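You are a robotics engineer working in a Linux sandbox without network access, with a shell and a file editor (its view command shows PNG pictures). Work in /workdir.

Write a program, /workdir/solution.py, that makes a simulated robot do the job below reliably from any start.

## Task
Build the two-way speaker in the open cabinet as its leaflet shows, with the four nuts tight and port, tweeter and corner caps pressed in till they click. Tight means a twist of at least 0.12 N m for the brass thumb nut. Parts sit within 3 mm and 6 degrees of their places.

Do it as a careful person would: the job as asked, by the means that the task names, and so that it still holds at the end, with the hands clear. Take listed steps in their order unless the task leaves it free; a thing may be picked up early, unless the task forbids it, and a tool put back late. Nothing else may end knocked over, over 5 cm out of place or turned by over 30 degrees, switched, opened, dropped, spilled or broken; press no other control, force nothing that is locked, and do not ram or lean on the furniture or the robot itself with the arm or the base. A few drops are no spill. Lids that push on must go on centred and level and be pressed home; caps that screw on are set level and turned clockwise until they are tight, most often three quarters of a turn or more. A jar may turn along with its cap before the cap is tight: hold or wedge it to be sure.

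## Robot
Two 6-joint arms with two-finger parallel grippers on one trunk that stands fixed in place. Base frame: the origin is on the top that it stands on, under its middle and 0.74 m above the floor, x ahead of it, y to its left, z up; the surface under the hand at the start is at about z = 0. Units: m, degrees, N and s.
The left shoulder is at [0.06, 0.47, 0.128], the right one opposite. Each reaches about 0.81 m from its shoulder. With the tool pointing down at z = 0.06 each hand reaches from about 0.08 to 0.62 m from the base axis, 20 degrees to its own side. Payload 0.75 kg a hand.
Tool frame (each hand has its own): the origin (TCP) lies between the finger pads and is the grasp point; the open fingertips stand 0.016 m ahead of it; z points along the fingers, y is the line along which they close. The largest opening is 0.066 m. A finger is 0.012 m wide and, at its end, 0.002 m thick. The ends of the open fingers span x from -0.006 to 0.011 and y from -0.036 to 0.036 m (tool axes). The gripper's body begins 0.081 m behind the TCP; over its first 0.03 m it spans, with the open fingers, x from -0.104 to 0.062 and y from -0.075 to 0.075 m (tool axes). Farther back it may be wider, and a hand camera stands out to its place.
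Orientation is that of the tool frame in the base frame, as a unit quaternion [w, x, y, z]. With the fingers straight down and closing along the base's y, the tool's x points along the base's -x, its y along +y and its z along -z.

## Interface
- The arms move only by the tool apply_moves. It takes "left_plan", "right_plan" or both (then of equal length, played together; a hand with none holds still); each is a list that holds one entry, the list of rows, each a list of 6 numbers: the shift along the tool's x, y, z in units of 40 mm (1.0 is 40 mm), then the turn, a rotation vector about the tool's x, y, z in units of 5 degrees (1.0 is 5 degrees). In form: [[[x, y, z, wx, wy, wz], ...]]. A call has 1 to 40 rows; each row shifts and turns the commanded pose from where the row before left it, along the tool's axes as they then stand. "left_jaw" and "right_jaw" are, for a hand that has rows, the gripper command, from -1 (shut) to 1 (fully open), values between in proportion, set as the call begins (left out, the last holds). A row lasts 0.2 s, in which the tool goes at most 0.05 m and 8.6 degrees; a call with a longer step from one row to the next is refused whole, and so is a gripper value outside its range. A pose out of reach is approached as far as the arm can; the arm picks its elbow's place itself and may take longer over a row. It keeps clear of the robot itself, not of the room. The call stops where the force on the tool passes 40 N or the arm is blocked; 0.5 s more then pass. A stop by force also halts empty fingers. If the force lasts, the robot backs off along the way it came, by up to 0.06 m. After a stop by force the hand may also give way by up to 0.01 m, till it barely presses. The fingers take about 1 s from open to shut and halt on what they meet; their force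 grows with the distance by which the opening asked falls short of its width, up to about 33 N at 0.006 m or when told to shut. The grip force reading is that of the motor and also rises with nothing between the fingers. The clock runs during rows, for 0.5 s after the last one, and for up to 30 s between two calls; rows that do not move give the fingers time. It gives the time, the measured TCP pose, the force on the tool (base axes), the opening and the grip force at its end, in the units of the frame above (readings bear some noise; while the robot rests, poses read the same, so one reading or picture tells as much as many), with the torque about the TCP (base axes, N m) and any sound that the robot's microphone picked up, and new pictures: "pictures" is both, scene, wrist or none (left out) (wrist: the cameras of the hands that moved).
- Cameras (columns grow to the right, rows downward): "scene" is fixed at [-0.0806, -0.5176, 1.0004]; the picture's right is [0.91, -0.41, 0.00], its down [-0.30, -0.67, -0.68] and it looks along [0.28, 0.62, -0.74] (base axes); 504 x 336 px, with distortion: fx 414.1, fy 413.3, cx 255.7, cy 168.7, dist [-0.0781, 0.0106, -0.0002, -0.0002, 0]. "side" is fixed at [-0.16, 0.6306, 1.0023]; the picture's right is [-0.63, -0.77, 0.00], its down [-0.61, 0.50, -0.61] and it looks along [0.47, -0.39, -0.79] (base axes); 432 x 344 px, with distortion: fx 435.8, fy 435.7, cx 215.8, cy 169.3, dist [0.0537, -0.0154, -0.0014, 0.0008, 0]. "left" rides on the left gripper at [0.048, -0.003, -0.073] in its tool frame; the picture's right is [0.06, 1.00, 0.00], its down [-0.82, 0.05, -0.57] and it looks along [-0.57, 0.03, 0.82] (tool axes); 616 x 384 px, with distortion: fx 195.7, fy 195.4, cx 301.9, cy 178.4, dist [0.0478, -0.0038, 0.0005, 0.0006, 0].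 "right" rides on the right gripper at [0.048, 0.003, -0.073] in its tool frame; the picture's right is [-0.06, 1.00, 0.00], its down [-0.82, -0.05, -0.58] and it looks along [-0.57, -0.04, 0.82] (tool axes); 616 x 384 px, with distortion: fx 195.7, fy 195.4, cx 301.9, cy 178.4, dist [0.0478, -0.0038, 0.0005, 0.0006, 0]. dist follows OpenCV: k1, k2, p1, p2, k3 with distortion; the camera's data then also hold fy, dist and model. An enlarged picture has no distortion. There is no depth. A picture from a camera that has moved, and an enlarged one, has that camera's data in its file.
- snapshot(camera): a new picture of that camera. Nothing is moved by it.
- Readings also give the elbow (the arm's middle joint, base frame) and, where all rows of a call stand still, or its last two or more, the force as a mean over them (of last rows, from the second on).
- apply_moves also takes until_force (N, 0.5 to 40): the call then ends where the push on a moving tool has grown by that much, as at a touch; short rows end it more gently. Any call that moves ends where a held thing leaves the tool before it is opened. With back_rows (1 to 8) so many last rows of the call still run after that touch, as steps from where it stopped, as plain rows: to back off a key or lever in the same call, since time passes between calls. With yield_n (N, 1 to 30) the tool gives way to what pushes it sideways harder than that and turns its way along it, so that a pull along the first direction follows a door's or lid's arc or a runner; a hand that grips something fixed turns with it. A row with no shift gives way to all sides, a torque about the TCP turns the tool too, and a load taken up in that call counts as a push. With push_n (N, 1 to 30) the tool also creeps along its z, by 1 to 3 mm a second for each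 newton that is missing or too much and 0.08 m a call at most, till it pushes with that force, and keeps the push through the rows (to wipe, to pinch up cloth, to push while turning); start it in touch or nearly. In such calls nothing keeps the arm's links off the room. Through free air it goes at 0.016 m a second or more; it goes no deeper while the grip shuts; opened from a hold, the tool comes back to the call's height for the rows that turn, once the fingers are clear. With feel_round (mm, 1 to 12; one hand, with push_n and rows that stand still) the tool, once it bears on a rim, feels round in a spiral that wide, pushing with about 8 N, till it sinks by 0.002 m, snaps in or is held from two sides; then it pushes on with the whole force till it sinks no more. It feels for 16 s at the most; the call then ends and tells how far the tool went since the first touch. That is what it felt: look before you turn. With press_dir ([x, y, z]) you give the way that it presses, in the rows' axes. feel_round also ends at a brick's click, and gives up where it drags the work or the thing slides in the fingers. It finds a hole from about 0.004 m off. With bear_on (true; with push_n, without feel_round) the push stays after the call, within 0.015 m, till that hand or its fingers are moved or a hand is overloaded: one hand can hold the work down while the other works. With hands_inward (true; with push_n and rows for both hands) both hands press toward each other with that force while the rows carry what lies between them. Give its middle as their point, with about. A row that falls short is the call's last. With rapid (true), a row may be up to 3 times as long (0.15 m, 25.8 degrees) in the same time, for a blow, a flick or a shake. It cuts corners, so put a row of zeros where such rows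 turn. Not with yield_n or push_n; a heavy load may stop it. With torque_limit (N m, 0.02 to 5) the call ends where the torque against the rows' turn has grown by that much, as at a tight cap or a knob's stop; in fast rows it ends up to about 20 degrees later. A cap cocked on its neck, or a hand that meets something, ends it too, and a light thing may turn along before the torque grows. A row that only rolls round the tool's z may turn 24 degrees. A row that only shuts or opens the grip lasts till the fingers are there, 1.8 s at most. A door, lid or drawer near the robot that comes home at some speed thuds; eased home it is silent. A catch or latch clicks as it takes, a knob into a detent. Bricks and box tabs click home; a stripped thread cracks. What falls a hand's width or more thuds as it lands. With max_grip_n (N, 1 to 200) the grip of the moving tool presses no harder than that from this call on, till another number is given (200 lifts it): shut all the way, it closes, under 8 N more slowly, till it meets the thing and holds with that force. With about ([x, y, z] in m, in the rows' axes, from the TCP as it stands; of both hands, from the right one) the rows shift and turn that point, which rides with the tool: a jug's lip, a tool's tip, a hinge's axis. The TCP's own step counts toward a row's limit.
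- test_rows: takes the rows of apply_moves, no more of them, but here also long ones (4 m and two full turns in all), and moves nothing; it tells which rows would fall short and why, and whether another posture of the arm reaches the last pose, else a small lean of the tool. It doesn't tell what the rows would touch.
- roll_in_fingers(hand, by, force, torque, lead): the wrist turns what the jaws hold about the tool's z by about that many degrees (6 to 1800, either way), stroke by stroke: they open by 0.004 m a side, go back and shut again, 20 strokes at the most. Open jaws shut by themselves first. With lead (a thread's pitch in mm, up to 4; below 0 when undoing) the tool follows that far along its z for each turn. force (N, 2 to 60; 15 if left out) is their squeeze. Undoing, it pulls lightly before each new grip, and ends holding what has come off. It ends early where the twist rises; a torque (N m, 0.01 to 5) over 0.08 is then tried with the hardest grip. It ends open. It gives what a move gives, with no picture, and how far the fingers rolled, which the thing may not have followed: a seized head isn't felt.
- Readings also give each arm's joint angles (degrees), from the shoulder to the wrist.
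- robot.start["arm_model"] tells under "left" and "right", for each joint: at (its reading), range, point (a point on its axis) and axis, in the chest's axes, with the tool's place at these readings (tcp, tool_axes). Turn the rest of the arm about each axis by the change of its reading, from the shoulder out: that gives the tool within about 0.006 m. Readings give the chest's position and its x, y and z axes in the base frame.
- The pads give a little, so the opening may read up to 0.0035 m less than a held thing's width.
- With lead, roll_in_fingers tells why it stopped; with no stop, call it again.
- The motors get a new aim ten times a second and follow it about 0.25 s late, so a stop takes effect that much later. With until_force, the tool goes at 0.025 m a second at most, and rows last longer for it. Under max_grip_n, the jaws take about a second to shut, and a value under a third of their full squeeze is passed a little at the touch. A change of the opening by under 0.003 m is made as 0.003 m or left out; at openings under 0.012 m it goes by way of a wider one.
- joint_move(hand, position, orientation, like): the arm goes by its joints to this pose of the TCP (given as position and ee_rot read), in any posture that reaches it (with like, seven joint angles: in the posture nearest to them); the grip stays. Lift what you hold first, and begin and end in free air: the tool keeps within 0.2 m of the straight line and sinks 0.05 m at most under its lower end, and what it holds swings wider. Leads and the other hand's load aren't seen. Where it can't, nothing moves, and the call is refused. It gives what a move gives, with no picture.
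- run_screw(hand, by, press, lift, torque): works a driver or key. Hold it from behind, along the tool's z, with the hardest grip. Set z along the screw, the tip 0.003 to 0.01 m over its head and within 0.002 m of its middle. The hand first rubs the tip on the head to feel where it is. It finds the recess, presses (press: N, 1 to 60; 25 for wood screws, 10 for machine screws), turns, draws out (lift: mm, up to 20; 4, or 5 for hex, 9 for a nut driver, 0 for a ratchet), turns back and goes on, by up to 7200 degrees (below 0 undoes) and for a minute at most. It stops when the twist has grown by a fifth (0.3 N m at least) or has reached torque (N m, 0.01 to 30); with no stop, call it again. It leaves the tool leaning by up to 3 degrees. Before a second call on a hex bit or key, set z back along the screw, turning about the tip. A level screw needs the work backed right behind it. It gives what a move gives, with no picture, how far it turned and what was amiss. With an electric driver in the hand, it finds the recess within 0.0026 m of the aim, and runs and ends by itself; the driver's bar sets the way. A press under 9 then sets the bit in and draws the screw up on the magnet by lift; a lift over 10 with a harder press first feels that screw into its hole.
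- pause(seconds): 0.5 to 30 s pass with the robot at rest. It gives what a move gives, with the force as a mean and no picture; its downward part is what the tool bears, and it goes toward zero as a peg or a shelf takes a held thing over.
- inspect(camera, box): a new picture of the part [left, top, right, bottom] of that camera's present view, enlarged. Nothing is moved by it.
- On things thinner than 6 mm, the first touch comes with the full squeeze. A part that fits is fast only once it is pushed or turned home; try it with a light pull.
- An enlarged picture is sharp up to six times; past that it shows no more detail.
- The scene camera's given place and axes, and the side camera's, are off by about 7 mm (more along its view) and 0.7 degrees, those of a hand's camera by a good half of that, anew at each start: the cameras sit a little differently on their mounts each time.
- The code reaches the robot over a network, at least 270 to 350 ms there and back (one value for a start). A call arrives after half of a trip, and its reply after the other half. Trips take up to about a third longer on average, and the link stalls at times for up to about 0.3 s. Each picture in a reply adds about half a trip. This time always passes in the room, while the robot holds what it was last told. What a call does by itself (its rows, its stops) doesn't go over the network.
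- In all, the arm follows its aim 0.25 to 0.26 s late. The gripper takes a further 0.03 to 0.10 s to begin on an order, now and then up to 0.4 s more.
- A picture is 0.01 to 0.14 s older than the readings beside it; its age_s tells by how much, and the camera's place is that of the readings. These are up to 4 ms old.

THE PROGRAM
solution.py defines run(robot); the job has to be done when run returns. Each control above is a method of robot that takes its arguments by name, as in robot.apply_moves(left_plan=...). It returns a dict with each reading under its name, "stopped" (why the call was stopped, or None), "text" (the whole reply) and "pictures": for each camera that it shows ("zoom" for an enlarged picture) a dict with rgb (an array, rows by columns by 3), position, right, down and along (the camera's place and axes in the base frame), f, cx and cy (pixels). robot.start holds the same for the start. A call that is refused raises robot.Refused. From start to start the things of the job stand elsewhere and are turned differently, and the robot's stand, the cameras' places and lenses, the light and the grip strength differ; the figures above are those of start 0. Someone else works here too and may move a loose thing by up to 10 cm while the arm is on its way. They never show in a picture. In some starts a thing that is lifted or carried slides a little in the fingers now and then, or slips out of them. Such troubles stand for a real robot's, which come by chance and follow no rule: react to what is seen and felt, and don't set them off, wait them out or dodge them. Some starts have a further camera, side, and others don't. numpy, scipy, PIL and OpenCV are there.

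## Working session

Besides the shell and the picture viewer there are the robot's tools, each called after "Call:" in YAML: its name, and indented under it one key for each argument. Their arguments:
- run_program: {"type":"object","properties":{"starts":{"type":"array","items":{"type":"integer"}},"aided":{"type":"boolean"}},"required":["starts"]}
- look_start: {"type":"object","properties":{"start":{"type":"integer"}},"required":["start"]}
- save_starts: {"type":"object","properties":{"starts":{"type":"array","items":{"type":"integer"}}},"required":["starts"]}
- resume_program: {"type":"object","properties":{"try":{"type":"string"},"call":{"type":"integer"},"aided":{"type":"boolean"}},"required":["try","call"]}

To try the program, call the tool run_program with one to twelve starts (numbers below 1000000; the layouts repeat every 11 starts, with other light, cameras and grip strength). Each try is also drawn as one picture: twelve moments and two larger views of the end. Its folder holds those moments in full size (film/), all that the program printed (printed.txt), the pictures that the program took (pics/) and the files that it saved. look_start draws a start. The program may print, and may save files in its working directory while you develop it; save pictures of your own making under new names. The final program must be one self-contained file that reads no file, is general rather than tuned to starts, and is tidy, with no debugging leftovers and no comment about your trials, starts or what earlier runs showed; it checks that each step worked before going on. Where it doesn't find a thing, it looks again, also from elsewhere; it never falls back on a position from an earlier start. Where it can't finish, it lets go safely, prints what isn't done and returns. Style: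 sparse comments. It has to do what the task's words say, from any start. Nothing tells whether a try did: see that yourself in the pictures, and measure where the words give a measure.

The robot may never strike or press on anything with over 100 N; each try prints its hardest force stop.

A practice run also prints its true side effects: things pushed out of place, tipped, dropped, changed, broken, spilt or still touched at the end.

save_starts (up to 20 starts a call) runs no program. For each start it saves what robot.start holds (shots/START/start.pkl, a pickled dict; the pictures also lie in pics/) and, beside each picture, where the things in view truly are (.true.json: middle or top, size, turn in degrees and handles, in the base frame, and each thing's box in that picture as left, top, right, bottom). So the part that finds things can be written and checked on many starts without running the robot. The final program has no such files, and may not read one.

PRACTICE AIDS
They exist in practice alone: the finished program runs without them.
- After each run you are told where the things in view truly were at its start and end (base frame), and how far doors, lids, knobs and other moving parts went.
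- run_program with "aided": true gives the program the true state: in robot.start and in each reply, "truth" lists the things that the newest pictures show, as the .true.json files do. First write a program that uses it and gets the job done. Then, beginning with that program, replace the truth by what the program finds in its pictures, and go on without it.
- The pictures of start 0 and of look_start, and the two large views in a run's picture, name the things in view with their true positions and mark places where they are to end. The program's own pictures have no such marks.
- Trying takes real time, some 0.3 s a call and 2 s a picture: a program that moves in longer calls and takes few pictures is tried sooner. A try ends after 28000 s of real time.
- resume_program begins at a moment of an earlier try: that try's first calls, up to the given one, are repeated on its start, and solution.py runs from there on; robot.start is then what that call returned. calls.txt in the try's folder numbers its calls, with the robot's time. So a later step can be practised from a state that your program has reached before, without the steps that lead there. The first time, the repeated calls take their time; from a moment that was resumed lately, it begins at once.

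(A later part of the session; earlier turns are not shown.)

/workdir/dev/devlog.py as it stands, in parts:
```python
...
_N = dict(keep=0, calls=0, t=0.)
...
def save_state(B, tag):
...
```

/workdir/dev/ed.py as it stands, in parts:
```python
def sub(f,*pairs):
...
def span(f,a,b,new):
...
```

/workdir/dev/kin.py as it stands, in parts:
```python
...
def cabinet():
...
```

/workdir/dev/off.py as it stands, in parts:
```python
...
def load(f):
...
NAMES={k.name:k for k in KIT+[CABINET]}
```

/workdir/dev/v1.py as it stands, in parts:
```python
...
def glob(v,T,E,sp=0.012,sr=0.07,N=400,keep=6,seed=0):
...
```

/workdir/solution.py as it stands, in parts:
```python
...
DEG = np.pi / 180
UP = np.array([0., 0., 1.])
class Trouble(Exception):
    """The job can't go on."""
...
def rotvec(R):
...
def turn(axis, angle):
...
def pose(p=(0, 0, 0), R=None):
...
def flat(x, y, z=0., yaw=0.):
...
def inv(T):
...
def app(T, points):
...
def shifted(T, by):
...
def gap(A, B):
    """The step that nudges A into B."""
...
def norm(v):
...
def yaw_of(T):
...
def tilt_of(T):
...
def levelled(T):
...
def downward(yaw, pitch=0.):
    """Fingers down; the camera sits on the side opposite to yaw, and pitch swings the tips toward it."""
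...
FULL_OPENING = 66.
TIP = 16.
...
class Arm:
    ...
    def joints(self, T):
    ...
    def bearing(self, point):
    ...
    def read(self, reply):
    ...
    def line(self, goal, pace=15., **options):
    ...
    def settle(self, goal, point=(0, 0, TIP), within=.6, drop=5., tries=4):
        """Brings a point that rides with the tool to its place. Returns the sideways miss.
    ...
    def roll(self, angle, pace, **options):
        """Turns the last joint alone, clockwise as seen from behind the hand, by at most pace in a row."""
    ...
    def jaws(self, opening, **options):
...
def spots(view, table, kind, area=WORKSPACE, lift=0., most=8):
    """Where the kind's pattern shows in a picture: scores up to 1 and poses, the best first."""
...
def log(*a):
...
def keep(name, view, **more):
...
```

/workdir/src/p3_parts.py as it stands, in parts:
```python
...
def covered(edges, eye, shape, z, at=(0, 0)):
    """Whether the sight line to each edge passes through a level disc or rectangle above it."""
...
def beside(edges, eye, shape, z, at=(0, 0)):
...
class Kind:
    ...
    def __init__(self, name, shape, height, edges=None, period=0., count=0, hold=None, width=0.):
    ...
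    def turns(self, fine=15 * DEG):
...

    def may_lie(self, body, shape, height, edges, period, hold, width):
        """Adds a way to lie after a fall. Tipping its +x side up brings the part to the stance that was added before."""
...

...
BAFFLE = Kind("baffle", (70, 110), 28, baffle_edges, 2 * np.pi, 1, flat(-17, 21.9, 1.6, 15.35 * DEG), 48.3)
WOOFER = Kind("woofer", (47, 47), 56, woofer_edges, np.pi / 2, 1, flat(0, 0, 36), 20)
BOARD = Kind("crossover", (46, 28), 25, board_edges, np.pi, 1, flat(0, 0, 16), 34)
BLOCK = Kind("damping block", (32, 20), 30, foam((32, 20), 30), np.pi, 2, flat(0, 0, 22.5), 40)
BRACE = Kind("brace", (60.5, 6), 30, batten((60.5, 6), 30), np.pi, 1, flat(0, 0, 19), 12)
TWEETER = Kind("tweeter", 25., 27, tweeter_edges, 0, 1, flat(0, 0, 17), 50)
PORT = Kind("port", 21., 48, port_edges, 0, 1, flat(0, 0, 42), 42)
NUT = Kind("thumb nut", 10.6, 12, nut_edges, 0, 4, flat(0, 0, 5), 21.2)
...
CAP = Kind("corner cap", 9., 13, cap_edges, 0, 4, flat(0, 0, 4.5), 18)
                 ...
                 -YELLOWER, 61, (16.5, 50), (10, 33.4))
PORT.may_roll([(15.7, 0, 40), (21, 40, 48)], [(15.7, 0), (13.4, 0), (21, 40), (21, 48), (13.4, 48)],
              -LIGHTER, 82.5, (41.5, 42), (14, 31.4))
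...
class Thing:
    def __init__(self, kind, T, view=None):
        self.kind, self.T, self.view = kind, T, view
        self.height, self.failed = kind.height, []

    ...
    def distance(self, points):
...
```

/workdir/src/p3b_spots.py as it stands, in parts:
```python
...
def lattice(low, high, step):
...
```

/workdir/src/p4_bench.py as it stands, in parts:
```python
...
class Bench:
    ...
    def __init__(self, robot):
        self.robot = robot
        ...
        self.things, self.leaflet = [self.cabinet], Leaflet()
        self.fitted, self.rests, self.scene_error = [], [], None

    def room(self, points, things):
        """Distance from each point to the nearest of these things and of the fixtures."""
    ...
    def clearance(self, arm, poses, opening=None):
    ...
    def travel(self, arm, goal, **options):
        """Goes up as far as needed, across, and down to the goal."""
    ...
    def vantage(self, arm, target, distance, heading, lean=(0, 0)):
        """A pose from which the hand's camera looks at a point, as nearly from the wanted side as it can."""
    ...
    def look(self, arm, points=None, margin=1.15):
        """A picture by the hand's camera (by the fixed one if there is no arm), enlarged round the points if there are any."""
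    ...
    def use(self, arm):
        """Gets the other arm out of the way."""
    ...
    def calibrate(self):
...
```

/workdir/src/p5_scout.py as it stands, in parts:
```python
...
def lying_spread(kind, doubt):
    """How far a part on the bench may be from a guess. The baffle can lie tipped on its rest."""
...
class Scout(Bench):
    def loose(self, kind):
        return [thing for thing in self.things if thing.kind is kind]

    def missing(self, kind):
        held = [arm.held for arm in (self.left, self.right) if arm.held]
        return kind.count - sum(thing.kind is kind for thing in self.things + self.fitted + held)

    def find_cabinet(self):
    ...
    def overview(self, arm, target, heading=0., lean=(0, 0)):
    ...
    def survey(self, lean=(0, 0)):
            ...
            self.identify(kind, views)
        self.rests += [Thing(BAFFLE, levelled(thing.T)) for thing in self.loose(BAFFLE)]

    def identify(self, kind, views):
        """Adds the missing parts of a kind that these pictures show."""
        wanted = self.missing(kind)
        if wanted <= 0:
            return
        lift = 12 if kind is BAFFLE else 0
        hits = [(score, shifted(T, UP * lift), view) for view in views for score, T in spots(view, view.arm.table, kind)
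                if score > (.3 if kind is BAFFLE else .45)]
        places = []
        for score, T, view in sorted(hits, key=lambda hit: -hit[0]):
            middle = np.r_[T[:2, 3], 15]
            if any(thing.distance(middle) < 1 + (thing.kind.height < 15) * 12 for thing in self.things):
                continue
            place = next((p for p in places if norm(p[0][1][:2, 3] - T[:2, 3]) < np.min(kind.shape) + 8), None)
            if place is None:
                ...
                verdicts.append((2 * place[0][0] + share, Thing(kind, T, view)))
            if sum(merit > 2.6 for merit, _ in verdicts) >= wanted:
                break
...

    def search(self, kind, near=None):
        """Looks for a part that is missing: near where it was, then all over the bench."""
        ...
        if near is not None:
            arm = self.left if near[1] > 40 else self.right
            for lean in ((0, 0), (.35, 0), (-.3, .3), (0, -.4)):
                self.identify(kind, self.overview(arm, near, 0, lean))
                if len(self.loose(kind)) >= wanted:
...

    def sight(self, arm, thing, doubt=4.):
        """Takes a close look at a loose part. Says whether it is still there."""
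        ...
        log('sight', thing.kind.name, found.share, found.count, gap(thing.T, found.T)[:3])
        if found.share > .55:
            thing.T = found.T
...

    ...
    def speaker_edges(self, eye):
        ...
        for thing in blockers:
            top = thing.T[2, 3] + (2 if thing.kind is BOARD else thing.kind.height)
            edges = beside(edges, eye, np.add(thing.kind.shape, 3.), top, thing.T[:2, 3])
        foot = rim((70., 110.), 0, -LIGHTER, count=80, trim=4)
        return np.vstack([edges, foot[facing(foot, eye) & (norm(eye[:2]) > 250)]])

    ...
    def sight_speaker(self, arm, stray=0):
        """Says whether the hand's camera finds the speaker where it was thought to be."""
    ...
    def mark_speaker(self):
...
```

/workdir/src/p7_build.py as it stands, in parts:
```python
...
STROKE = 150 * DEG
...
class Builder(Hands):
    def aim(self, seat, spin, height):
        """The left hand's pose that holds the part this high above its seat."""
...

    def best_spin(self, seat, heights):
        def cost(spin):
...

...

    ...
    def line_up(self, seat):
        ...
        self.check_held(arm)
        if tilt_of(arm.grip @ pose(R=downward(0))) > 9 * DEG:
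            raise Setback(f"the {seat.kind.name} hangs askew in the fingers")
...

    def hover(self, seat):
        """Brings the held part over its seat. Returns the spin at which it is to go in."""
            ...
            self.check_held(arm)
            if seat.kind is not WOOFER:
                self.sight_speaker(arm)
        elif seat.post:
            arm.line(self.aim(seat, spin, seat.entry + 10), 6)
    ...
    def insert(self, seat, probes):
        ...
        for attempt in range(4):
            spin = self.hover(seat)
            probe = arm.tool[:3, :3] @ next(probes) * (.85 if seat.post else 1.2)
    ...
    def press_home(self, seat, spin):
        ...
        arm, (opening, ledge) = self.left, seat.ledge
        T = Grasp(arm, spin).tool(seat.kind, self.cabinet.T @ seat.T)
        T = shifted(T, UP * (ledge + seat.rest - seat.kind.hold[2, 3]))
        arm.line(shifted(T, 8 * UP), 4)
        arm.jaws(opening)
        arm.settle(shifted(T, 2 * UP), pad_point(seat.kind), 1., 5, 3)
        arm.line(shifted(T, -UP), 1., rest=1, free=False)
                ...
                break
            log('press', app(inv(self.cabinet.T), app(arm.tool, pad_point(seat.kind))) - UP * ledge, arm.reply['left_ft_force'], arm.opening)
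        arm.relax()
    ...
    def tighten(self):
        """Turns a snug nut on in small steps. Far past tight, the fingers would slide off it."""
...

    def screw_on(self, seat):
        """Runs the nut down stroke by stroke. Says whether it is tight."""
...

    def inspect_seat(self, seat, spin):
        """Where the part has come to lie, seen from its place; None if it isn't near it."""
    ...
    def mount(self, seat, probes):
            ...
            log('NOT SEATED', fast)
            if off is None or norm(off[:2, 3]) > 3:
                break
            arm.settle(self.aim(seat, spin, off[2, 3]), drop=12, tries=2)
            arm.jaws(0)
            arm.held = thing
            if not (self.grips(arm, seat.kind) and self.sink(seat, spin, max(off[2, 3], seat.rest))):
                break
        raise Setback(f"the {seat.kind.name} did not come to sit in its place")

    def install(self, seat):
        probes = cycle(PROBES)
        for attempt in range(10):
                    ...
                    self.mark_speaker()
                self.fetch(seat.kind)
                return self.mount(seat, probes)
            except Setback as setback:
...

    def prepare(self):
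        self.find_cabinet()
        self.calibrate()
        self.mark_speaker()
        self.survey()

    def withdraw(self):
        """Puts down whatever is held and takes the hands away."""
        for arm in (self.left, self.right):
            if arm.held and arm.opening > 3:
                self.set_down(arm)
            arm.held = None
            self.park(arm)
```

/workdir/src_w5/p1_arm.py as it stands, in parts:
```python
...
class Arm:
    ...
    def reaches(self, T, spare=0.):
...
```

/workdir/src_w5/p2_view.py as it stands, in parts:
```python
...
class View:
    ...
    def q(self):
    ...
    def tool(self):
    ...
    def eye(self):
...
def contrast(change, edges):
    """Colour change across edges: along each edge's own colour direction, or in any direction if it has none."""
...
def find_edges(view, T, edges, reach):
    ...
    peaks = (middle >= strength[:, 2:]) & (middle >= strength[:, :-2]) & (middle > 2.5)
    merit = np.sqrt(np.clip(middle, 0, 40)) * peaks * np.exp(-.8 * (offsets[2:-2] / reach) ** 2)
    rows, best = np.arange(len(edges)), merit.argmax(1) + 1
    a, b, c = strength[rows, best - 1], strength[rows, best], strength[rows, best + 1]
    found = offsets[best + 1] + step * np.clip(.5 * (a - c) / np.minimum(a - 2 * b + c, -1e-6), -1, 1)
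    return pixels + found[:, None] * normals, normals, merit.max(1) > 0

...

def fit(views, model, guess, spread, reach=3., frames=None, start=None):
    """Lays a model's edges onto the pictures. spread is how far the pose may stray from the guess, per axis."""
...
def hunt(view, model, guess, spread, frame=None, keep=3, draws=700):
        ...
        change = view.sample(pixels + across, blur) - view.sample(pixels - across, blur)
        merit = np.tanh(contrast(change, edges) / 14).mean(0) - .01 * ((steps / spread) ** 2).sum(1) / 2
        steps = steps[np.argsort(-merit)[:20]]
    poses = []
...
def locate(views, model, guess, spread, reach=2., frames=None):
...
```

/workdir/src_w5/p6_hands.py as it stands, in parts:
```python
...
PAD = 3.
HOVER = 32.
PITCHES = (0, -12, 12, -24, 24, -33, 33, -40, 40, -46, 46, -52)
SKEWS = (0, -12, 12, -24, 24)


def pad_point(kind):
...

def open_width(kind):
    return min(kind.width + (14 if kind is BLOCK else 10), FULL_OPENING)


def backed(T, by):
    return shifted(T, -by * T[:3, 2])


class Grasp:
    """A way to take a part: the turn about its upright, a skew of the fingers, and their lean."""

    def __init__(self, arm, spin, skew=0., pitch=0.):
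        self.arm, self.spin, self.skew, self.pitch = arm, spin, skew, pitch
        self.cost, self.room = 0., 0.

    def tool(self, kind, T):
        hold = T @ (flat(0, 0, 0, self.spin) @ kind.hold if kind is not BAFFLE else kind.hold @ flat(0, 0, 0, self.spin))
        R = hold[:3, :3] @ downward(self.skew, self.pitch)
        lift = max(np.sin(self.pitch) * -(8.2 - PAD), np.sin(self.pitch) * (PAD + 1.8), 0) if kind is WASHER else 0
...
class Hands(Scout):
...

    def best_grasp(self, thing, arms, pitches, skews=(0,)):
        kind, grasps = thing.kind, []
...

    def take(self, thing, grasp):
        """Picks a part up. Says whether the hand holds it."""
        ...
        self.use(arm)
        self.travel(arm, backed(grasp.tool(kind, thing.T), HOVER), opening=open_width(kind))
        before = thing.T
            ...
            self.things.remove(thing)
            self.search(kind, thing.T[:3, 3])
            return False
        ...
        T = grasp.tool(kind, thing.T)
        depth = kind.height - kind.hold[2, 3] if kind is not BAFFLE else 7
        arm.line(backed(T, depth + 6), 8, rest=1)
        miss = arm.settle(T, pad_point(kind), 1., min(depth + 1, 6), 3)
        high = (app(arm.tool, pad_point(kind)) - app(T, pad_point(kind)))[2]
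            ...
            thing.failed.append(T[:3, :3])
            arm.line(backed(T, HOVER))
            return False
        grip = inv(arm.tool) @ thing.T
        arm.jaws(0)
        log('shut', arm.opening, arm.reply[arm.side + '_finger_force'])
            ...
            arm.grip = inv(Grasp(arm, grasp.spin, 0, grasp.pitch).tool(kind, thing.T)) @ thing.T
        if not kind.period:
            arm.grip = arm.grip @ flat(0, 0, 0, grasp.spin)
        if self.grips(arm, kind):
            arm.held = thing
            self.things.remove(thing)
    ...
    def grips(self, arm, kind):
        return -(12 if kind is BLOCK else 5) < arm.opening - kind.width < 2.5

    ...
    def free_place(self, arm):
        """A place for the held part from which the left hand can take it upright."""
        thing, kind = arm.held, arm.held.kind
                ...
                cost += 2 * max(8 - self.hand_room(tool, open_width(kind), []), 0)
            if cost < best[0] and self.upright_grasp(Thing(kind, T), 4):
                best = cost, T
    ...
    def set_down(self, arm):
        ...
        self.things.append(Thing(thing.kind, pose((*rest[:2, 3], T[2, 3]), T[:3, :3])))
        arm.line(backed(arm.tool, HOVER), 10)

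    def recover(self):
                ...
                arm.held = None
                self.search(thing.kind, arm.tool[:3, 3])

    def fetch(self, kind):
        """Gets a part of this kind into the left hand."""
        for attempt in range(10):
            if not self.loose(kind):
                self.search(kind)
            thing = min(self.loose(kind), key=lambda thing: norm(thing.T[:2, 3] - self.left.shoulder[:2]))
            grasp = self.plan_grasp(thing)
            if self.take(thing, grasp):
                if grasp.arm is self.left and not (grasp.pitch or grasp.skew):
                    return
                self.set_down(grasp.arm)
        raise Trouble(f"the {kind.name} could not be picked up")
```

```bash
cd /workdir && cat > /tmp/e2.py <<'EOF'
exec(open('/workdir/dev/ed.py').read())
sub('src/p5_scout.py',
("""            top = thing.T[2, 3] + (2 if thing.kind is BOARD else thing.kind.height)
            edges = beside(edges, eye, np.add(thing.kind.shape, 3.), top, thing.T[:2, 3])
""", """            local, top = inv(thing.T), 2 if thing.kind is BOARD else thing.kind.height
            edges = edges[~covered(app(local, edges[:, :3]), app(local, eye), np.add(thing.kind.shape, 3.), top)]
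"""),
("return [thing for thing in self.things if thing.kind is kind]", "return [thing for thing in self.things if thing.kind.part is kind]"),
("sum(thing.kind is kind for thing in self.things + self.fitted + held)", "sum(thing.kind.part is kind for thing in self.things + self.fitted + held)"),
("""        self.rests += [Thing(BAFFLE, levelled(thing.T)) for thing in self.loose(BAFFLE)]
""", """        self.rests += [Thing(BAFFLE, levelled(thing.T)) for thing in self.loose(BAFFLE)]
        return views

    def vacant(self, T):
        middle = np.r_[T[:2, 3], 15]
        return all(thing.distance(middle) > 1 + (thing.kind.height < 15) * 12 for thing in self.things)
"""),
("""                if score > (.3 if kind is BAFFLE else .45)]""", """                if score > (.3 if kind is BAFFLE else .45) and self.vacant(T)]"""),
("""            middle = np.r_[T[:2, 3], 15]
            if any(thing.distance(middle) < 1 + (thing.kind.height < 15) * 12 for thing in self.things):
                continue
""", ""))
span('src/p5_scout.py', '    def search(self', '    def sight(self', '''    def identify_fallen(self, kind, views):
        """Adds a part that these pictures show lying in another way than upright."""
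        hits = [(score, Thing(stance, T, view)) for stance in kind.stances[1:] for view in views
                for score, T in spots(view, view.arm.table, stance) if score > .4 and self.vacant(T)]
        log('fallen', kind.name, [(round(float(m), 2), kind.stances.index(t.kind), t.T[:2, 3].round(0)) for m, t in hits])
        tried = []
        for _, thing in sorted(hits, key=lambda hit: -hit[0]):
            if len(tried) < 3 and all(norm(thing.T[:2, 3] - place) > 15 for place in tried):
                tried.append(thing.T[:2, 3])
                self.things.append(thing)
                if self.examine(thing):
                    return

    def search(self, kind, near=None):
        """Looks for a part that is missing: near where it was, then all over the bench."""
        self.upset.add(kind)
        known = len(self.loose(kind))
        for lean in ((0, 0), (.35, 0), (-.3, .3), (0, -.4)) if near is not None else ():
            views = self.overview(self.left if near[1] > 40 else self.right, near, 0, lean)
            for step in (self.identify, self.identify_fallen):
                step(kind, views)
                if len(self.loose(kind)) > known:
                    return
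        for lean in ((0, 0), (.3, .25), (-.25, -.3)):
            views = self.survey(lean)
            if self.missing(kind):
                self.identify_fallen(kind, views)
            if self.loose(kind):
                return
        raise Trouble(f"no {kind.name} was found")

    def examine(self, thing):
        """Finds out from close by how a part lies. Says whether it is there, and forgets it if it isn't."""
        part, middle = thing.kind.part, app(thing.T, UP * thing.height / 2)
        size = np.hypot(np.max(part.shape), part.height / 2)
        stands = [(arm, self.vantage(arm, middle, 135 + 1.5 * size, arm.bearing(middle) + turned,
                                     .4 * turn(2, arm.bearing(middle) + aside)[:2, 0]))
                  for turned, aside in ((0, 0), (1, 1), (-1, -1)) for arm in
                  ((self.left, self.right) if middle[1] > 0 else (self.right, self.left))]
        for arm, T in [stand for stand in stands if stand[1] is not None][:3]:
            self.use(arm)
            self.travel(arm, T, opening=FULL_OPENING)
            view = self.look(arm, middle + (size + 8) * np.r_[np.eye(3), -np.eye(3)], 1)
            verdicts = sorted((self.fit_stance(view, stance, middle) for stance in part.stances), key=lambda v: -v[0])
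            _, stance, found = verdicts[0]
            keep('examine', view, T=found.T, kind=part.name, stance=part.stances.index(stance), middle=middle)
            log('examine', part.name, [(part.stances.index(s), round(m), round(f.share, 2)) for m, s, f in verdicts], found.T[:2, 3])
            if found.share > .62:
                thing.__init__(stance, found.T, thing.view)
                return True
        self.things.remove(thing)
        return False

    def fit_stance(self, view, stance, middle):
        """How well a way of lying explains the picture: the edges that are found count for it, the others against it."""
        model = stance.likeness
        spread = lying_spread(stance, 5) * [1, 1, 1, 1, 1, 1.6]
        yaws = np.arange(0, stance.period, min(np.pi / 6, 14 / np.max(stance.shape))) if stance.period else [0]
        found = max((locate([view], model, flat(*middle[:2], 0, yaw), spread) for yaw in yaws), key=merit)
        return merit(found), stance, found

''')
sub('src/p2_view.py', ('''def fit(views, model''', '''def merit(found):
    return found.count * (2.5 - 1.5 / found.share) if found.count else -np.inf


def fit(views, model'''),
("""        merit = np.tanh(contrast(change, edges) / 14).mean(0) - .01 * ((steps / spread) ** 2).sum(1) / 2
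        steps = steps[np.argsort(-merit)[:20]]""", """        score = np.tanh(contrast(change, edges) / 14).mean(0) - .01 * ((steps / spread) ** 2).sum(1) / 2
        steps = steps[np.argsort(-score)[:20]]"""),
("    merit = np.sqrt(np.clip(middle", "    score = np.sqrt(np.clip(middle"), ("merit.argmax(1) + 1", "score.argmax(1) + 1"), ("merit.max(1) > 0", "score.max(1) > 0"))
sub('src/p5_scout.py', ("sum(merit > 2.6 for merit, _ in verdicts)", "sum(score > 2.6 for score, _ in verdicts)"))
sub('src/p4_bench.py', ("        self.fitted, self.rests, self.scene_error = [], [], None\n", "        self.fitted, self.rests, self.scene_error = [], [], None\n        self.upset, self.seat_ways = set(), []\n"))

sub('src/p6_hands.py',
("""def open_width(kind):
    return min(kind.width + (14 if kind is BLOCK else 10), FULL_OPENING)
""", """def open_width(kind):
    return min(kind.width + (14 if kind.part is BLOCK else 10), FULL_OPENING)


def depth(kind):
    \"\"\"How far the fingertips go down beside the part.\"\"\"
    return kind.height - kind.hold[2, 3] if kind is not BAFFLE else 7


def hover(kind):
    return max(HOVER, depth(kind) + 12)
"""),
("SKEWS = (0, -12, 12, -24, 24)\n", "SKEWS = (0, -12, 12, -24, 24)\n"),
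("""        hold = T @ (flat(0, 0, 0, self.spin) @ kind.hold if kind is not BAFFLE else kind.hold @ flat(0, 0, 0, self.spin))
""", """        spin = flat(0, 0, 0, self.spin)
        hold = T @ (kind.hold @ spin if kind.period > np.pi else spin @ kind.hold)
"""),
("""        self.cost, self.room = 0., 0.
""", """        self.cost, self.room = 0., 0.
"""))
span('src/p6_hands.py', '    def best_grasp(self', '    def take(self', '''    def best_grasp(self, thing, grasps):
        kind = thing.kind
        for grasp in grasps:
            T = grasp.tool(kind, thing.T)
            grasp.cost = self.strain(grasp.arm, [T, shifted(T, 7 * UP), backed(T, hover(kind))])
            if grasp.cost < np.inf:
                grasp.room = self.hand_room(T, open_width(kind), [thing])
                grasp.cost += 1.2 * max(7 - grasp.room, 0) + (abs(grasp.pitch) / 8 + abs(grasp.skew) / 6) / DEG
                grasp.cost += 8 * self.clutter(thing, T)
                grasp.cost += 5 * sum(norm(rotvec(R.T @ T[:3, :3])) < .5 for R in thing.failed)
        return min((grasp for grasp in grasps if grasp.cost < np.inf), key=lambda grasp: grasp.cost, default=None)

    def useful_grasp(self, thing, room):
        """A grasp with which the left hand can take the part to its seat or, if it has fallen over, tip it up."""
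        kind, ways = thing.kind, self.seat_ways
        if kind.righted:
            tip = tilt_of(kind.body @ inv(kind.righted.body))
            ways = [(spin, tip / 2 - 7 * DEG) for spin in kind.turns()]
            ways += [(np.pi, -tip / 2 - 7 * DEG)] * (kind.period > np.pi)
        grasp = self.best_grasp(thing, [Grasp(self.left, spin, 0, pitch) for spin, pitch in ways])
        return grasp if grasp and grasp.room > room else None

    def any_grasp(self, thing):
        kind = thing.kind
        grasp = self.best_grasp(thing, [Grasp(arm, spin, skew * DEG, pitch * DEG) for arm in (self.left, self.right)
                                        for spin in (kind.turns() if kind.period <= np.pi else (0, np.pi))
                                        for skew in (SKEWS if kind.period else (0,)) for pitch in PITCHES])
        if grasp is None:
            raise Trouble(f"the {kind.name} is out of reach")
        return grasp

''')
sub('src/p6_hands.py',
("self.travel(arm, backed(grasp.tool(kind, thing.T), HOVER), opening=open_width(kind))", "self.travel(arm, backed(grasp.tool(kind, thing.T), hover(kind)), opening=open_width(kind))"),
("            self.search(kind, thing.T[:3, 3])", "            self.search(kind.part, thing.T[:3, 3])"),
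("""        depth = kind.height - kind.hold[2, 3] if kind is not BAFFLE else 7
        arm.line(backed(T, depth + 6), 8, rest=1)
        miss = arm.settle(T, pad_point(kind), 1., min(depth + 1, 6), 3)""", """        arm.line(backed(T, depth(kind) + 6), 8, rest=1)
        miss = arm.settle(T, pad_point(kind), 1., min(depth(kind) + 1, 6), 3)"""),
("            arm.line(backed(T, HOVER))\n", "            arm.line(backed(T, hover(kind)))\n"),
("        arm.line(backed(T, HOVER))\n", "        arm.line(backed(T, hover(kind)))\n"),
("""        if not kind.period:
            arm.grip = arm.grip @ flat(0, 0, 0, grasp.spin)""", """        if kind.period <= np.pi:
            arm.grip = arm.grip @ flat(0, 0, 0, grasp.spin)"""),
("(12 if kind is BLOCK else 5)", "(12 if kind.part is BLOCK else 5)"),
('"""A place for the held part from which the left hand can take it upright."""', '"""A place for the held part from which the left hand can take it as it needs to."""'),
("self.upright_grasp(Thing(kind, T), 4)", "self.useful_grasp(Thing(kind, T), 4)"),
("arm.line(backed(arm.tool, HOVER), 10)", "arm.line(backed(arm.tool, hover(thing.kind)), 10)"),
("self.search(thing.kind, arm.tool[:3, 3])", "self.search(thing.kind.part, arm.tool[:3, 3])"))
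span('src/p6_hands.py', '    def fetch(self', None, '''    def fetch(self, kind):
        """Gets a part of this kind into the left hand, held in one of the ways that reach its seat."""
        for attempt in range(14):
            if not self.loose(kind):
                self.search(kind)
            thing = min(self.loose(kind), key=lambda thing: norm(thing.T[:2, 3] - self.left.shoulder[:2]))
            if kind in self.upset and kind.stances[1:] and not self.examine(thing):
                self.search(kind, thing.T[:3, 3])
                continue
            useful = self.useful_grasp(thing, 2.5)
            grasp = useful or self.any_grasp(thing)
            arm, stance = grasp.arm, thing.kind
            if not self.take(thing, grasp):
                continue
            if not stance.righted and arm is self.left and not grasp.skew and (grasp.spin, grasp.pitch) in self.seat_ways:
                return
            if useful:
                arm.grip = arm.grip @ stance.body @ inv(stance.righted.body)
                arm.held = Thing(stance.righted, thing.T)
            self.set_down(arm)
        raise Trouble(f"the {kind.name} could not be picked up")
''')

sub('src/p7_build.py',
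('''    def best_spin(self, seat, heights):''', '''    def ways_in(self, seat):
        """The turns and the least lean of the fingers at which the left hand reaches a seat without stretching."""
        arm, kind, T = self.left, seat.kind, self.cabinet.T @ seat.T
        for bend in (34 * DEG, 25 * DEG, 0):
            for pitch in np.array([0] if kind is NUT else [0, -8, -16, -24]) * DEG:
                spins = []
                for spin in (0, np.pi) if kind is not WOOFER else kind.turns():
                    poses = [Grasp(arm, spin, 0, pitch).tool(kind, shifted(T, UP * z)) for z in (0, self.height_over(seat))]
                    if self.strain(arm, poses) < np.inf and arm.joints(poses[1])[2] > bend:
                        spins.append(spin)
                if spins:
                    return [(spin, pitch) for spin in (spins if kind is BAFFLE else kind.turns())]
        raise Trouble(f"the place of the {kind.name} is out of reach")

    def height_over(self, seat):
        return max(self.cabinet.height + 10 - seat.T[2, 3], seat.entry + (18 if seat.post else 10))

    @property
    def pitch(self):
        return self.seat_ways[0][1]

    def best_spin(self, seat, heights):'''),
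("        if tilt_of(arm.grip @ pose(R=downward(0))) > 9 * DEG:", "        if tilt_of(pose(R=downward(0, self.pitch)) @ arm.grip) > 9 * DEG:"),
("""        arm = self.left
        above = max(self.cabinet.height + 10 - seat.T[2, 3], seat.entry + (18 if seat.post else 10))
""", """        arm, above = self.left, self.height_over(seat)
"""),
("    def hover(self, seat):", "    def bring_over(self, seat):"), ("self.hover(seat)", "self.bring_over(seat)"),
("""            if seat.kind is not WOOFER:
                self.sight_speaker(arm)
""", """            before = self.cabinet.T
            if seat.kind is not WOOFER and self.sight_speaker(arm) and norm(gap(before, self.cabinet.T)[:2]) > 2.5:
                self.cabinet.T = before
"""),
("""        T = Grasp(arm, spin).tool(seat.kind, self.cabinet.T @ seat.T)
        T = shifted(T, UP * (ledge + seat.rest - seat.kind.hold[2, 3]))
""", """        tip = np.array([7.5 if self.pitch else PAD, 0, TIP])
        T = self.cabinet.T @ seat.T @ pose(UP * (ledge + seat.rest), downward(spin, self.pitch)) @ pose(-tip)
"""),
("arm.settle(shifted(T, 2 * UP), pad_point(seat.kind), 1., 5, 3)", "arm.settle(shifted(T, 2 * UP), tip, 1., 5, 3)"),
("app(arm.tool, pad_point(seat.kind))) - UP * ledge", "app(arm.tool, tip)) - UP * ledge"),
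("""                self.fetch(seat.kind)
""", """                self.seat_ways = self.ways_in(seat)
                self.fetch(seat.kind)
"""))
span('src/p7_build.py', '    def screw_on(self', '    def inspect_seat', '''    def centre_on_nut(self, seat, rise=0.):
        """Brings the open fingers round a nut on its stud, if they have strayed from it."""
        arm, goal = self.left, app(self.cabinet.T @ seat.T, (0, 0, 5.5 + TIP + rise))
        miss = arm.tool[:3, 3] - goal
        log('stroke', miss)
        if norm(miss[:2]) > 2 or abs(miss[2]) > 2.7:
            arm.settle(pose(goal, downward(yaw_of(arm.tool @ pose(R=downward(0))))), within=1.2, drop=3, tries=2)

    def screw_on(self, seat):
        """Runs the nut down stroke by stroke. Says whether it is tight."""
        arm = self.left
        arm.held, snug = None, False
        for stroke in range(16):
            if snug and self.tighten():
                return True
            stopped = arm.roll(max(arm.q[5] + STROKE, DEG), 20 * DEG, torque_limit=.09)
            snug = bool(stopped) or arm.reply["left_moment"][2] > .14
            arm.jaws(NUT.width + 9)
            arm.roll(arm.q[5] - STROKE, 23 * DEG)
            self.centre_on_nut(seat)
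            arm.jaws(0)
            if not self.grips(arm, NUT):
                break
        return False

''')
sub('src/p7_build.py',
("""            if off is None or norm(off[:2, 3]) > 3:
                break
            arm.settle(self.aim(seat, spin, off[2, 3]), drop=12, tries=2)
            arm.jaws(0)
""", """            if off is None or norm(off[:2, 3]) > 3:
                break
            if seat.kind is NUT:
                if attempt == 2:
                    raise Trouble("a thumb nut would not go tight")
                self.centre_on_nut(seat, off[2, 3])
                arm.jaws(0)
                continue
            arm.settle(self.aim(seat, spin, off[2, 3]), drop=12, tries=2)
            arm.jaws(0)
"""),
("""    def prepare(self):
        self.find_cabinet()
        self.calibrate()
        self.mark_speaker()
        self.survey()
""", """    def prepare(self):
        for attempt in range(3):
            try:
                self.find_cabinet()
                self.calibrate()
                self.mark_speaker()
                return self.survey()
            except Setback as setback:
                log('SETBACK', setback)
                trouble = setback
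        raise Trouble(str(trouble))
"""))
sub('src/p3_parts.py', ("""        self.kind, self.T, self.view = kind, T, view
        self.height, self.failed = kind.height, []""", """        self.kind, self.T, self.view = kind, T, view
        self.height, self.failed = kind.height, []"""))
sub('src/p5_scout.py', ("                thing.__init__(stance, found.T, thing.view)\n", "                thing.kind, thing.height, thing.T = stance, stance.height, found.T\n"))
EOF
python3 /tmp/e2.py && ./build.sh full && python3 -m pyflakes solution.py 2>&1 | head; ls runs | tail -20; df -h /workdir | tail -1
```

```text
python3.13: No module named pyflakes
014_start0
014_start7
015_start0
016_start0
017_start0
018_start0
019_start0
020_start0
021_start1
021_start2
021_start8
022_start8
023_start22
023_start25
023_start26
023_start27
023_start28
023_start29
023_start31
023_start32
/dev/vda        252G  4.7G   77G   6% /
```

```bash
cd /workdir && cat > /tmp/e3.py <<'EOF'
exec(open('/workdir/dev/ed.py').read())
sub('src/p3_parts.py', ('''    def may_lie(self''', '''    def spins(self, fine=15 * DEG):
        """The turns of the hand at which it can be taken."""
        return self.turns(fine) if self.period <= np.pi else np.array([0, np.pi])

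    def may_lie(self'''))
sub('src/p6_hands.py', ("""        grasp = self.best_grasp(thing, [Grasp(arm, spin, skew * DEG, pitch * DEG) for arm in (self.left, self.right)
                                        for spin in (kind.turns() if kind.period <= np.pi else (0, np.pi))
                                        for skew in (SKEWS if kind.period else (0,)) for pitch in PITCHES])""",
"""        grasp = self.best_grasp(thing, [Grasp(arm, spin, skew * DEG, pitch * DEG) for arm in (self.left, self.right)
                                        for spin in kind.spins() for skew in (SKEWS if kind.period else (0,))
                                        for pitch in PITCHES])"""))
span('src/p6_hands.py', "        grip = inv(arm.tool) @ thing.T\n", "        if self.grips(arm, kind):\n", '''        tool = Grasp(arm, grasp.spin, 0, grasp.pitch).tool(kind, thing.T) if grasp.skew else arm.tool
        if kind.period <= np.pi:
            thing.T = thing.T @ flat(0, 0, 0, grasp.spin)
        grip = inv(tool) @ thing.T
        arm.grip = shifted(grip, [0, -app(grip, kind.hold[:3, 3])[1], 0])
        arm.jaws(0)
        log('shut', arm.opening, arm.reply[arm.side + '_finger_force'])
''')
sub('src/p7_build.py', ("for spin in (0, np.pi) if kind is not WOOFER else kind.turns():", "for spin in kind.spins(np.pi):"))
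EOF
python3 /tmp/e3.py; cat > /tmp/t1.py <<'EOF'
exec(open('/workdir/dev/off.py').read())
B=Builder(FakeRobot)
import sys
fs=sorted(glob.glob('/workdir/runs/023_start2[258]/k/*_sight.pkl'))
for f in fs:
    v=load(f); k=NAMES[v.d['kind']]
    if not k.stances[1:]: continue
    t=time.time(); mid=app(v.d['T'],UP*k.height/2)
    r=[B.fit_stance(v,s,mid) for s in k.stances]
    print(f[-33:-10],k.name[:8],[(round(m) if m>-999 else -999,round(x.share,2),x.count) for m,s,x in r], '***' if np.argmax([m for m,_,_ in r]) else '', round(time.time()-t,1))
EOF
python3 /tmp/t1.py
```

```text
runs/023_start22/k/0094 damping  [(34, 0.81, 52), (-6, 0.56, 33), (-8, 0.54, 29)]  1.2
runs/023_start22/k/0123 damping  [(64, 1.0, 64), (16, 0.7, 45), (-8, 0.54, 29)]  1.2
runs/023_start22/k/0151 brace [(63, 1.0, 63), (-999, 0.0, 0), (-7, 0.54, 26)]  1.4
runs/023_start22/k/0236 tweeter [(94, 0.9, 112), (-132, 0.27, 44), (-136, 0.21, 29)]  1.1
runs/023_start22/k/0253 tweeter [(122, 0.96, 130), (-93, 0.33, 45), (-124, 0.25, 35)]  1.1
runs/023_start22/k/0295 port [(14, 0.64, 88), (-130, 0.18, 22), (-180, 0.2, 37)]  1.2
runs/023_start22/k/0499 thumb nu [(76, 0.96, 81), (-41, 0.35, 23), (-60, 0.4, 48)]  1.0
runs/023_start22/k/0560 thumb nu [(79, 0.98, 82), (-48, 0.3, 19), (-50, 0.43, 52)]  1.1
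runs/023_start22/k/0627 thumb nu [(69, 0.93, 78), (-50, 0.39, 37), (-55, 0.42, 50)]  1.1
runs/023_start22/k/0689 thumb nu [(82, 0.99, 84), (-46, 0.32, 21), (-59, 0.4, 49)]  1.1
runs/023_start22/k/0705 thumb nu [(72, 0.94, 79), (-48, 0.3, 19), (-60, 0.4, 48)]  1.1
runs/023_start22/k/0773 corner c [(42, 0.86, 55), (-41, 0.35, 23), (10, 0.65, 55)]  1.0
runs/023_start22/k/0810 corner c [(53, 0.94, 59), (-45, 0.32, 21), (26, 0.73, 61)]  1.0
runs/023_start22/k/0859 corner c [(62, 0.98, 64), (-28, 0.47, 41), (34, 0.76, 65)]  1.0
runs/023_start22/k/0875 corner c [(46, 0.89, 56), (-52, 0.28, 18), (14, 0.67, 56)]  1.0
runs/023_start22/k/0912 corner c [(52, 0.92, 60), (-22, 0.46, 30), (21, 0.7, 60)]  1.0
runs/023_start22/k/0928 corner c [(56, 0.95, 61), (-42, 0.34, 22), (25, 0.72, 61)]  1.0
runs/023_start25/k/0091 damping  [(64, 1.0, 64), (16, 0.7, 45), (-8, 0.54, 29)]  1.3
runs/023_start25/k/0125 damping  [(64, 1.0, 64), (24, 0.88, 30), (-13, 0.51, 29)]  1.2
runs/023_start25/k/0138 damping  [(64, 1.0, 64), (-15, 0.49, 27), (-18, 0.48, 31)]  1.3
runs/023_start25/k/0157 damping  [(64, 1.0, 64), (29, 0.78, 50), (-18, 0.48, 31)]  1.3
runs/023_start25/k/0188 brace [(66, 1.0, 66), (-36, 0.16, 5), (-9, 0.53, 27)]  1.4
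runs/023_start25/k/0245 tweeter [(88, 0.83, 127), (-82, 0.23, 21), (-134, 0.22, 30)]  1.1
runs/023_start25/k/0262 tweeter [(121, 0.96, 129), (-130, 0.24, 35), (-127, 0.24, 35)]  1.2
runs/023_start25/k/0311 port [(26, 0.67, 95), (-126, 0.19, 23), (-178, 0.21, 38)]  1.1
runs/023_start25/k/0328 port [(29, 0.68, 95), (-131, 0.18, 22), (-191, 0.18, 33)]  1.2
runs/023_start25/k/0627 thumb nu [(74, 0.95, 80), (-51, 0.29, 19), (-52, 0.42, 51)]  1.1
runs/023_start25/k/0689 thumb nu [(77, 1.0, 77), (-39, 0.29, 15), (-73, 0.34, 39)]  1.2
runs/023_start25/k/0706 thumb nu [(82, 0.99, 84), (-46, 0.32, 21), (-73, 0.36, 43)]  1.1
runs/023_start25/k/0768 thumb nu [(82, 0.99, 83), (-49, 0.3, 20), (-68, 0.38, 45)]  1.1
runs/023_start25/k/0791 thumb nu [(78, 0.96, 82), (-69, 0.3, 28), (-78, 0.34, 41)]  1.1
runs/023_start25/k/0857 thumb nu [(85, 1.0, 85), (-46, 0.32, 21), (-72, 0.36, 44)]  1.1
runs/023_start25/k/0874 thumb nu [(82, 0.99, 83), (-49, 0.3, 20), (-78, 0.34, 41)]  1.1
runs/023_start25/k/0939 corner c [(49, 0.91, 58), (-42, 0.24, 11), (18, 0.68, 58)]  1.0
runs/023_start25/k/0982 corner c [(47, 0.89, 57), (-36, 0.43, 37), (15, 0.67, 57)]  1.0
runs/023_start25/k/1030 corner c [(44, 0.88, 56), (-46, 0.38, 33), (12, 0.66, 56)]  1.0
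runs/023_start25/k/1088 corner c [(42, 0.86, 55), (-44, 0.4, 34), (10, 0.65, 55)]  1.0
runs/023_start25/k/1138 corner c [(54, 0.94, 60), (-41, 0.41, 35), (22, 0.71, 60)]  0.9
runs/023_start25/k/1163 corner c [(51, 0.92, 59), (-49, 0.37, 32), (20, 0.69, 59)]  0.9
runs/023_start25/k/1188 corner c [(44, 0.88, 56), (-49, 0.37, 32), (12, 0.66, 56)]  0.9
runs/023_start25/k/1213 corner c [(47, 0.89, 57), (-46, 0.38, 33), (15, 0.67, 57)]  0.9
runs/023_start25/k/1241 corner c [(48, 0.9, 57), (-44, 0.4, 34), (17, 0.68, 57)]  0.9
runs/023_start25/k/1262 corner c [(49, 0.91, 58), (-39, 0.42, 36), (18, 0.68, 58)]  0.9
runs/023_start25/k/1306 corner c [(49, 0.91, 58), (-44, 0.4, 34), (18, 0.68, 58)]  0.9
runs/023_start25/k/1331 corner c [(49, 0.91, 58), (-41, 0.41, 35), (18, 0.68, 58)]  1.0
runs/023_start25/k/1356 corner c [(51, 0.92, 59), (-46, 0.38, 33), (20, 0.69, 59)]  1.0
runs/023_start25/k/1381 corner c [(47, 0.89, 57), (-39, 0.42, 36), (15, 0.67, 57)]  1.0
runs/023_start28/k/0091 damping  [(64, 1.0, 64), (-8, 0.53, 25), (-12, 0.52, 30)]  1.1
runs/023_start28/k/0107 damping  [(64, 1.0, 64), (16, 0.7, 45), (-18, 0.48, 31)]  1.2
runs/023_start28/k/0136 damping  [(54, 0.94, 60), (-6, 0.56, 32), (-8, 0.54, 29)]  1.2
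runs/023_start28/k/0159 damping  [(64, 1.0, 64), (16, 0.7, 45), (-11, 0.53, 30)]  1.2
runs/023_start28/k/0190 brace [(62, 1.0, 62), (12, 0.75, 24), (-4, 0.57, 26)]  1.5
runs/023_start28/k/0266 tweeter [(19, 0.65, 105), (-86, 0.22, 20), (-148, 0.18, 25)]  1.1
runs/023_start28/k/0279 tweeter [(2, 0.6, 98), (-88, 0.2, 18), (-142, 0.19, 27)]  1.1
runs/023_start28/k/0292 tweeter [(24, 0.66, 106), (-89, 0.29, 34), (-156, 0.16, 22)]  1.1
runs/023_start28/k/0315 tweeter [(103, 0.93, 115), (-135, 0.24, 36), (-132, 0.22, 31)]  1.2
runs/023_start28/k/0360 port [(23, 0.66, 102), (-132, 0.17, 21), (-141, 0.3, 55)]  1.3
runs/023_start28/k/0380 port [(5, 0.62, 80), (-133, 0.16, 20), (-192, 0.14, 24)]  1.2
runs/023_start28/k/0602 thumb nu [(59, 0.94, 65), (-52, 0.28, 18), (-35, 0.46, 46)]  1.1
runs/023_start28/k/0618 thumb nu [(80, 0.99, 82), (-48, 0.31, 20), (-53, 0.41, 47)]  1.1
runs/023_start28/k/0681 thumb nu [(76, 0.96, 81), (-45, 0.32, 21), (-37, 0.47, 53)]  1.1
runs/023_start28/k/0702 thumb nu [(-2, 0.59, 49), (-48, 0.31, 21), (72, 0.84, 101)] *** 1.0
runs/023_start28/k/0839 thumb nu [(82, 0.99, 83), (-57, 0.31, 24), (-73, 0.36, 43)]  1.1
runs/023_start28/k/0856 thumb nu [(78, 0.98, 81), (-56, 0.39, 43), (-68, 0.37, 44)]  1.1
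runs/023_start28/k/0930 thumb nu [(82, 0.99, 83), (-68, 0.32, 31), (-50, 0.42, 48)]  1.1
runs/023_start28/k/0995 thumb nu [(83, 1.0, 83), (-42, 0.34, 22), (-57, 0.4, 45)]  1.1
runs/023_start28/k/1066 thumb nu [(84, 1.0, 84), (-55, 0.37, 36), (-61, 0.39, 47)]  1.1
runs/023_start28/k/1131 thumb nu [(80, 0.99, 82), (-45, 0.32, 21), (-50, 0.42, 48)]  1.1
runs/023_start28/k/1199 thumb nu [(83, 1.0, 83), (-55, 0.26, 17), (-51, 0.43, 51)]  1.1
runs/023_start28/k/1279 thumb nu [(83, 1.0, 83), (-45, 0.32, 21), (-57, 0.4, 45)]  1.1
runs/023_start28/k/1347 thumb nu [(76, 0.96, 80), (-57, 0.24, 15), (-42, 0.45, 51)]  1.1
```

```bash
cd /workdir && cat > /tmp/e4.py <<'EOF'
exec(open('/workdir/dev/ed.py').read())
sub('src/p3_parts.py', ("(21, 40), (21, 48), (13.4, 48)]", "(21, 40), (21, 48)]"))
sub('src/p5_scout.py', ("if found.share > .62:", "if found.share > .55:"))
EOF
python3 /tmp/e4.py
cat > dev/drop.py <<'EOF'
def main(robot):
    import copy
    B = Builder(robot); B.prepare(); save_state(B, 'survey')
    rnd = np.random.default_rng(int(robot.start['left_position'][1] * 1e4 + robot.start['right_position'][2] * 1e7) % 100000)
    kinds = [NUT, CAP, BRACE, PORT, TWEETER, BLOCK]
    order = [kinds[i] for i in rnd.permutation(6)]
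    order = [k for k in order if k in (NUT, CAP)] + order
    arm = B.left
    for kind in order:
        if _N['calls'] > 1100: break
        try:
            B.upset.discard(kind)
            B.seat_ways = [(s, -52 * DEG) for s in kind.turns()]
            B.fetch(kind)
            others = B.loose(kind); count = kind.count; kind.count = 1
            decoy = copy.copy(kind); decoy.part = decoy
            for t in others: t.kind = decoy
            # a roomy place, the hand tipped the other way
            grid = lattice((200, -40), (480, 500), 20).reshape(-1, 3)
            room = np.minimum(B.room(grid + 4 * UP, B.things + B.rests), B.cabinet.distance(grid + 4 * UP) - 40)
            pitch, h = rnd.uniform(-10, 38) * DEG, rnd.uniform(25, 70) + np.max(kind.shape) * (kind is BRACE) * .6
            T = None
            for k in np.argsort(-room)[:60]:
                for yaw in rnd.permutation(12) * 30 * DEG:
                    U = pose(grid[k] + UP * (h + 16), downward(yaw, pitch))
                    if T is None and arm.reaches(U, 5 * DEG) and B.clearance(arm, [U], 66) > 5: T = U
            B.travel(arm, T)
            arm.jaws(66); arm.held = None
            robot.pause(seconds=1.)
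            log('DROPPED', kind.name, T[:3, 3], pitch / DEG)
            c0 = _N['calls']
            B.seat_ways = [(s, 0.) for s in kind.turns()]
            try:
                B.search(kind, T[:3, 3])
                B.fetch(kind)
                log('RIGHTED', kind.name, _N['calls'] - c0)
                B.set_down(arm)
                B.examine(B.loose(kind)[0])
            finally:
                kind.count = count
                for t in others: t.kind = kind
        except Trouble as t:
            log('TROUBLE', kind.name, t)
            try: B.recover()
            except Trouble as t: log('TROUBLE2', t)
        save_state(B, 'drop')
    B.withdraw()
EOF
./build.sh drop
```

```text
(no output)
```

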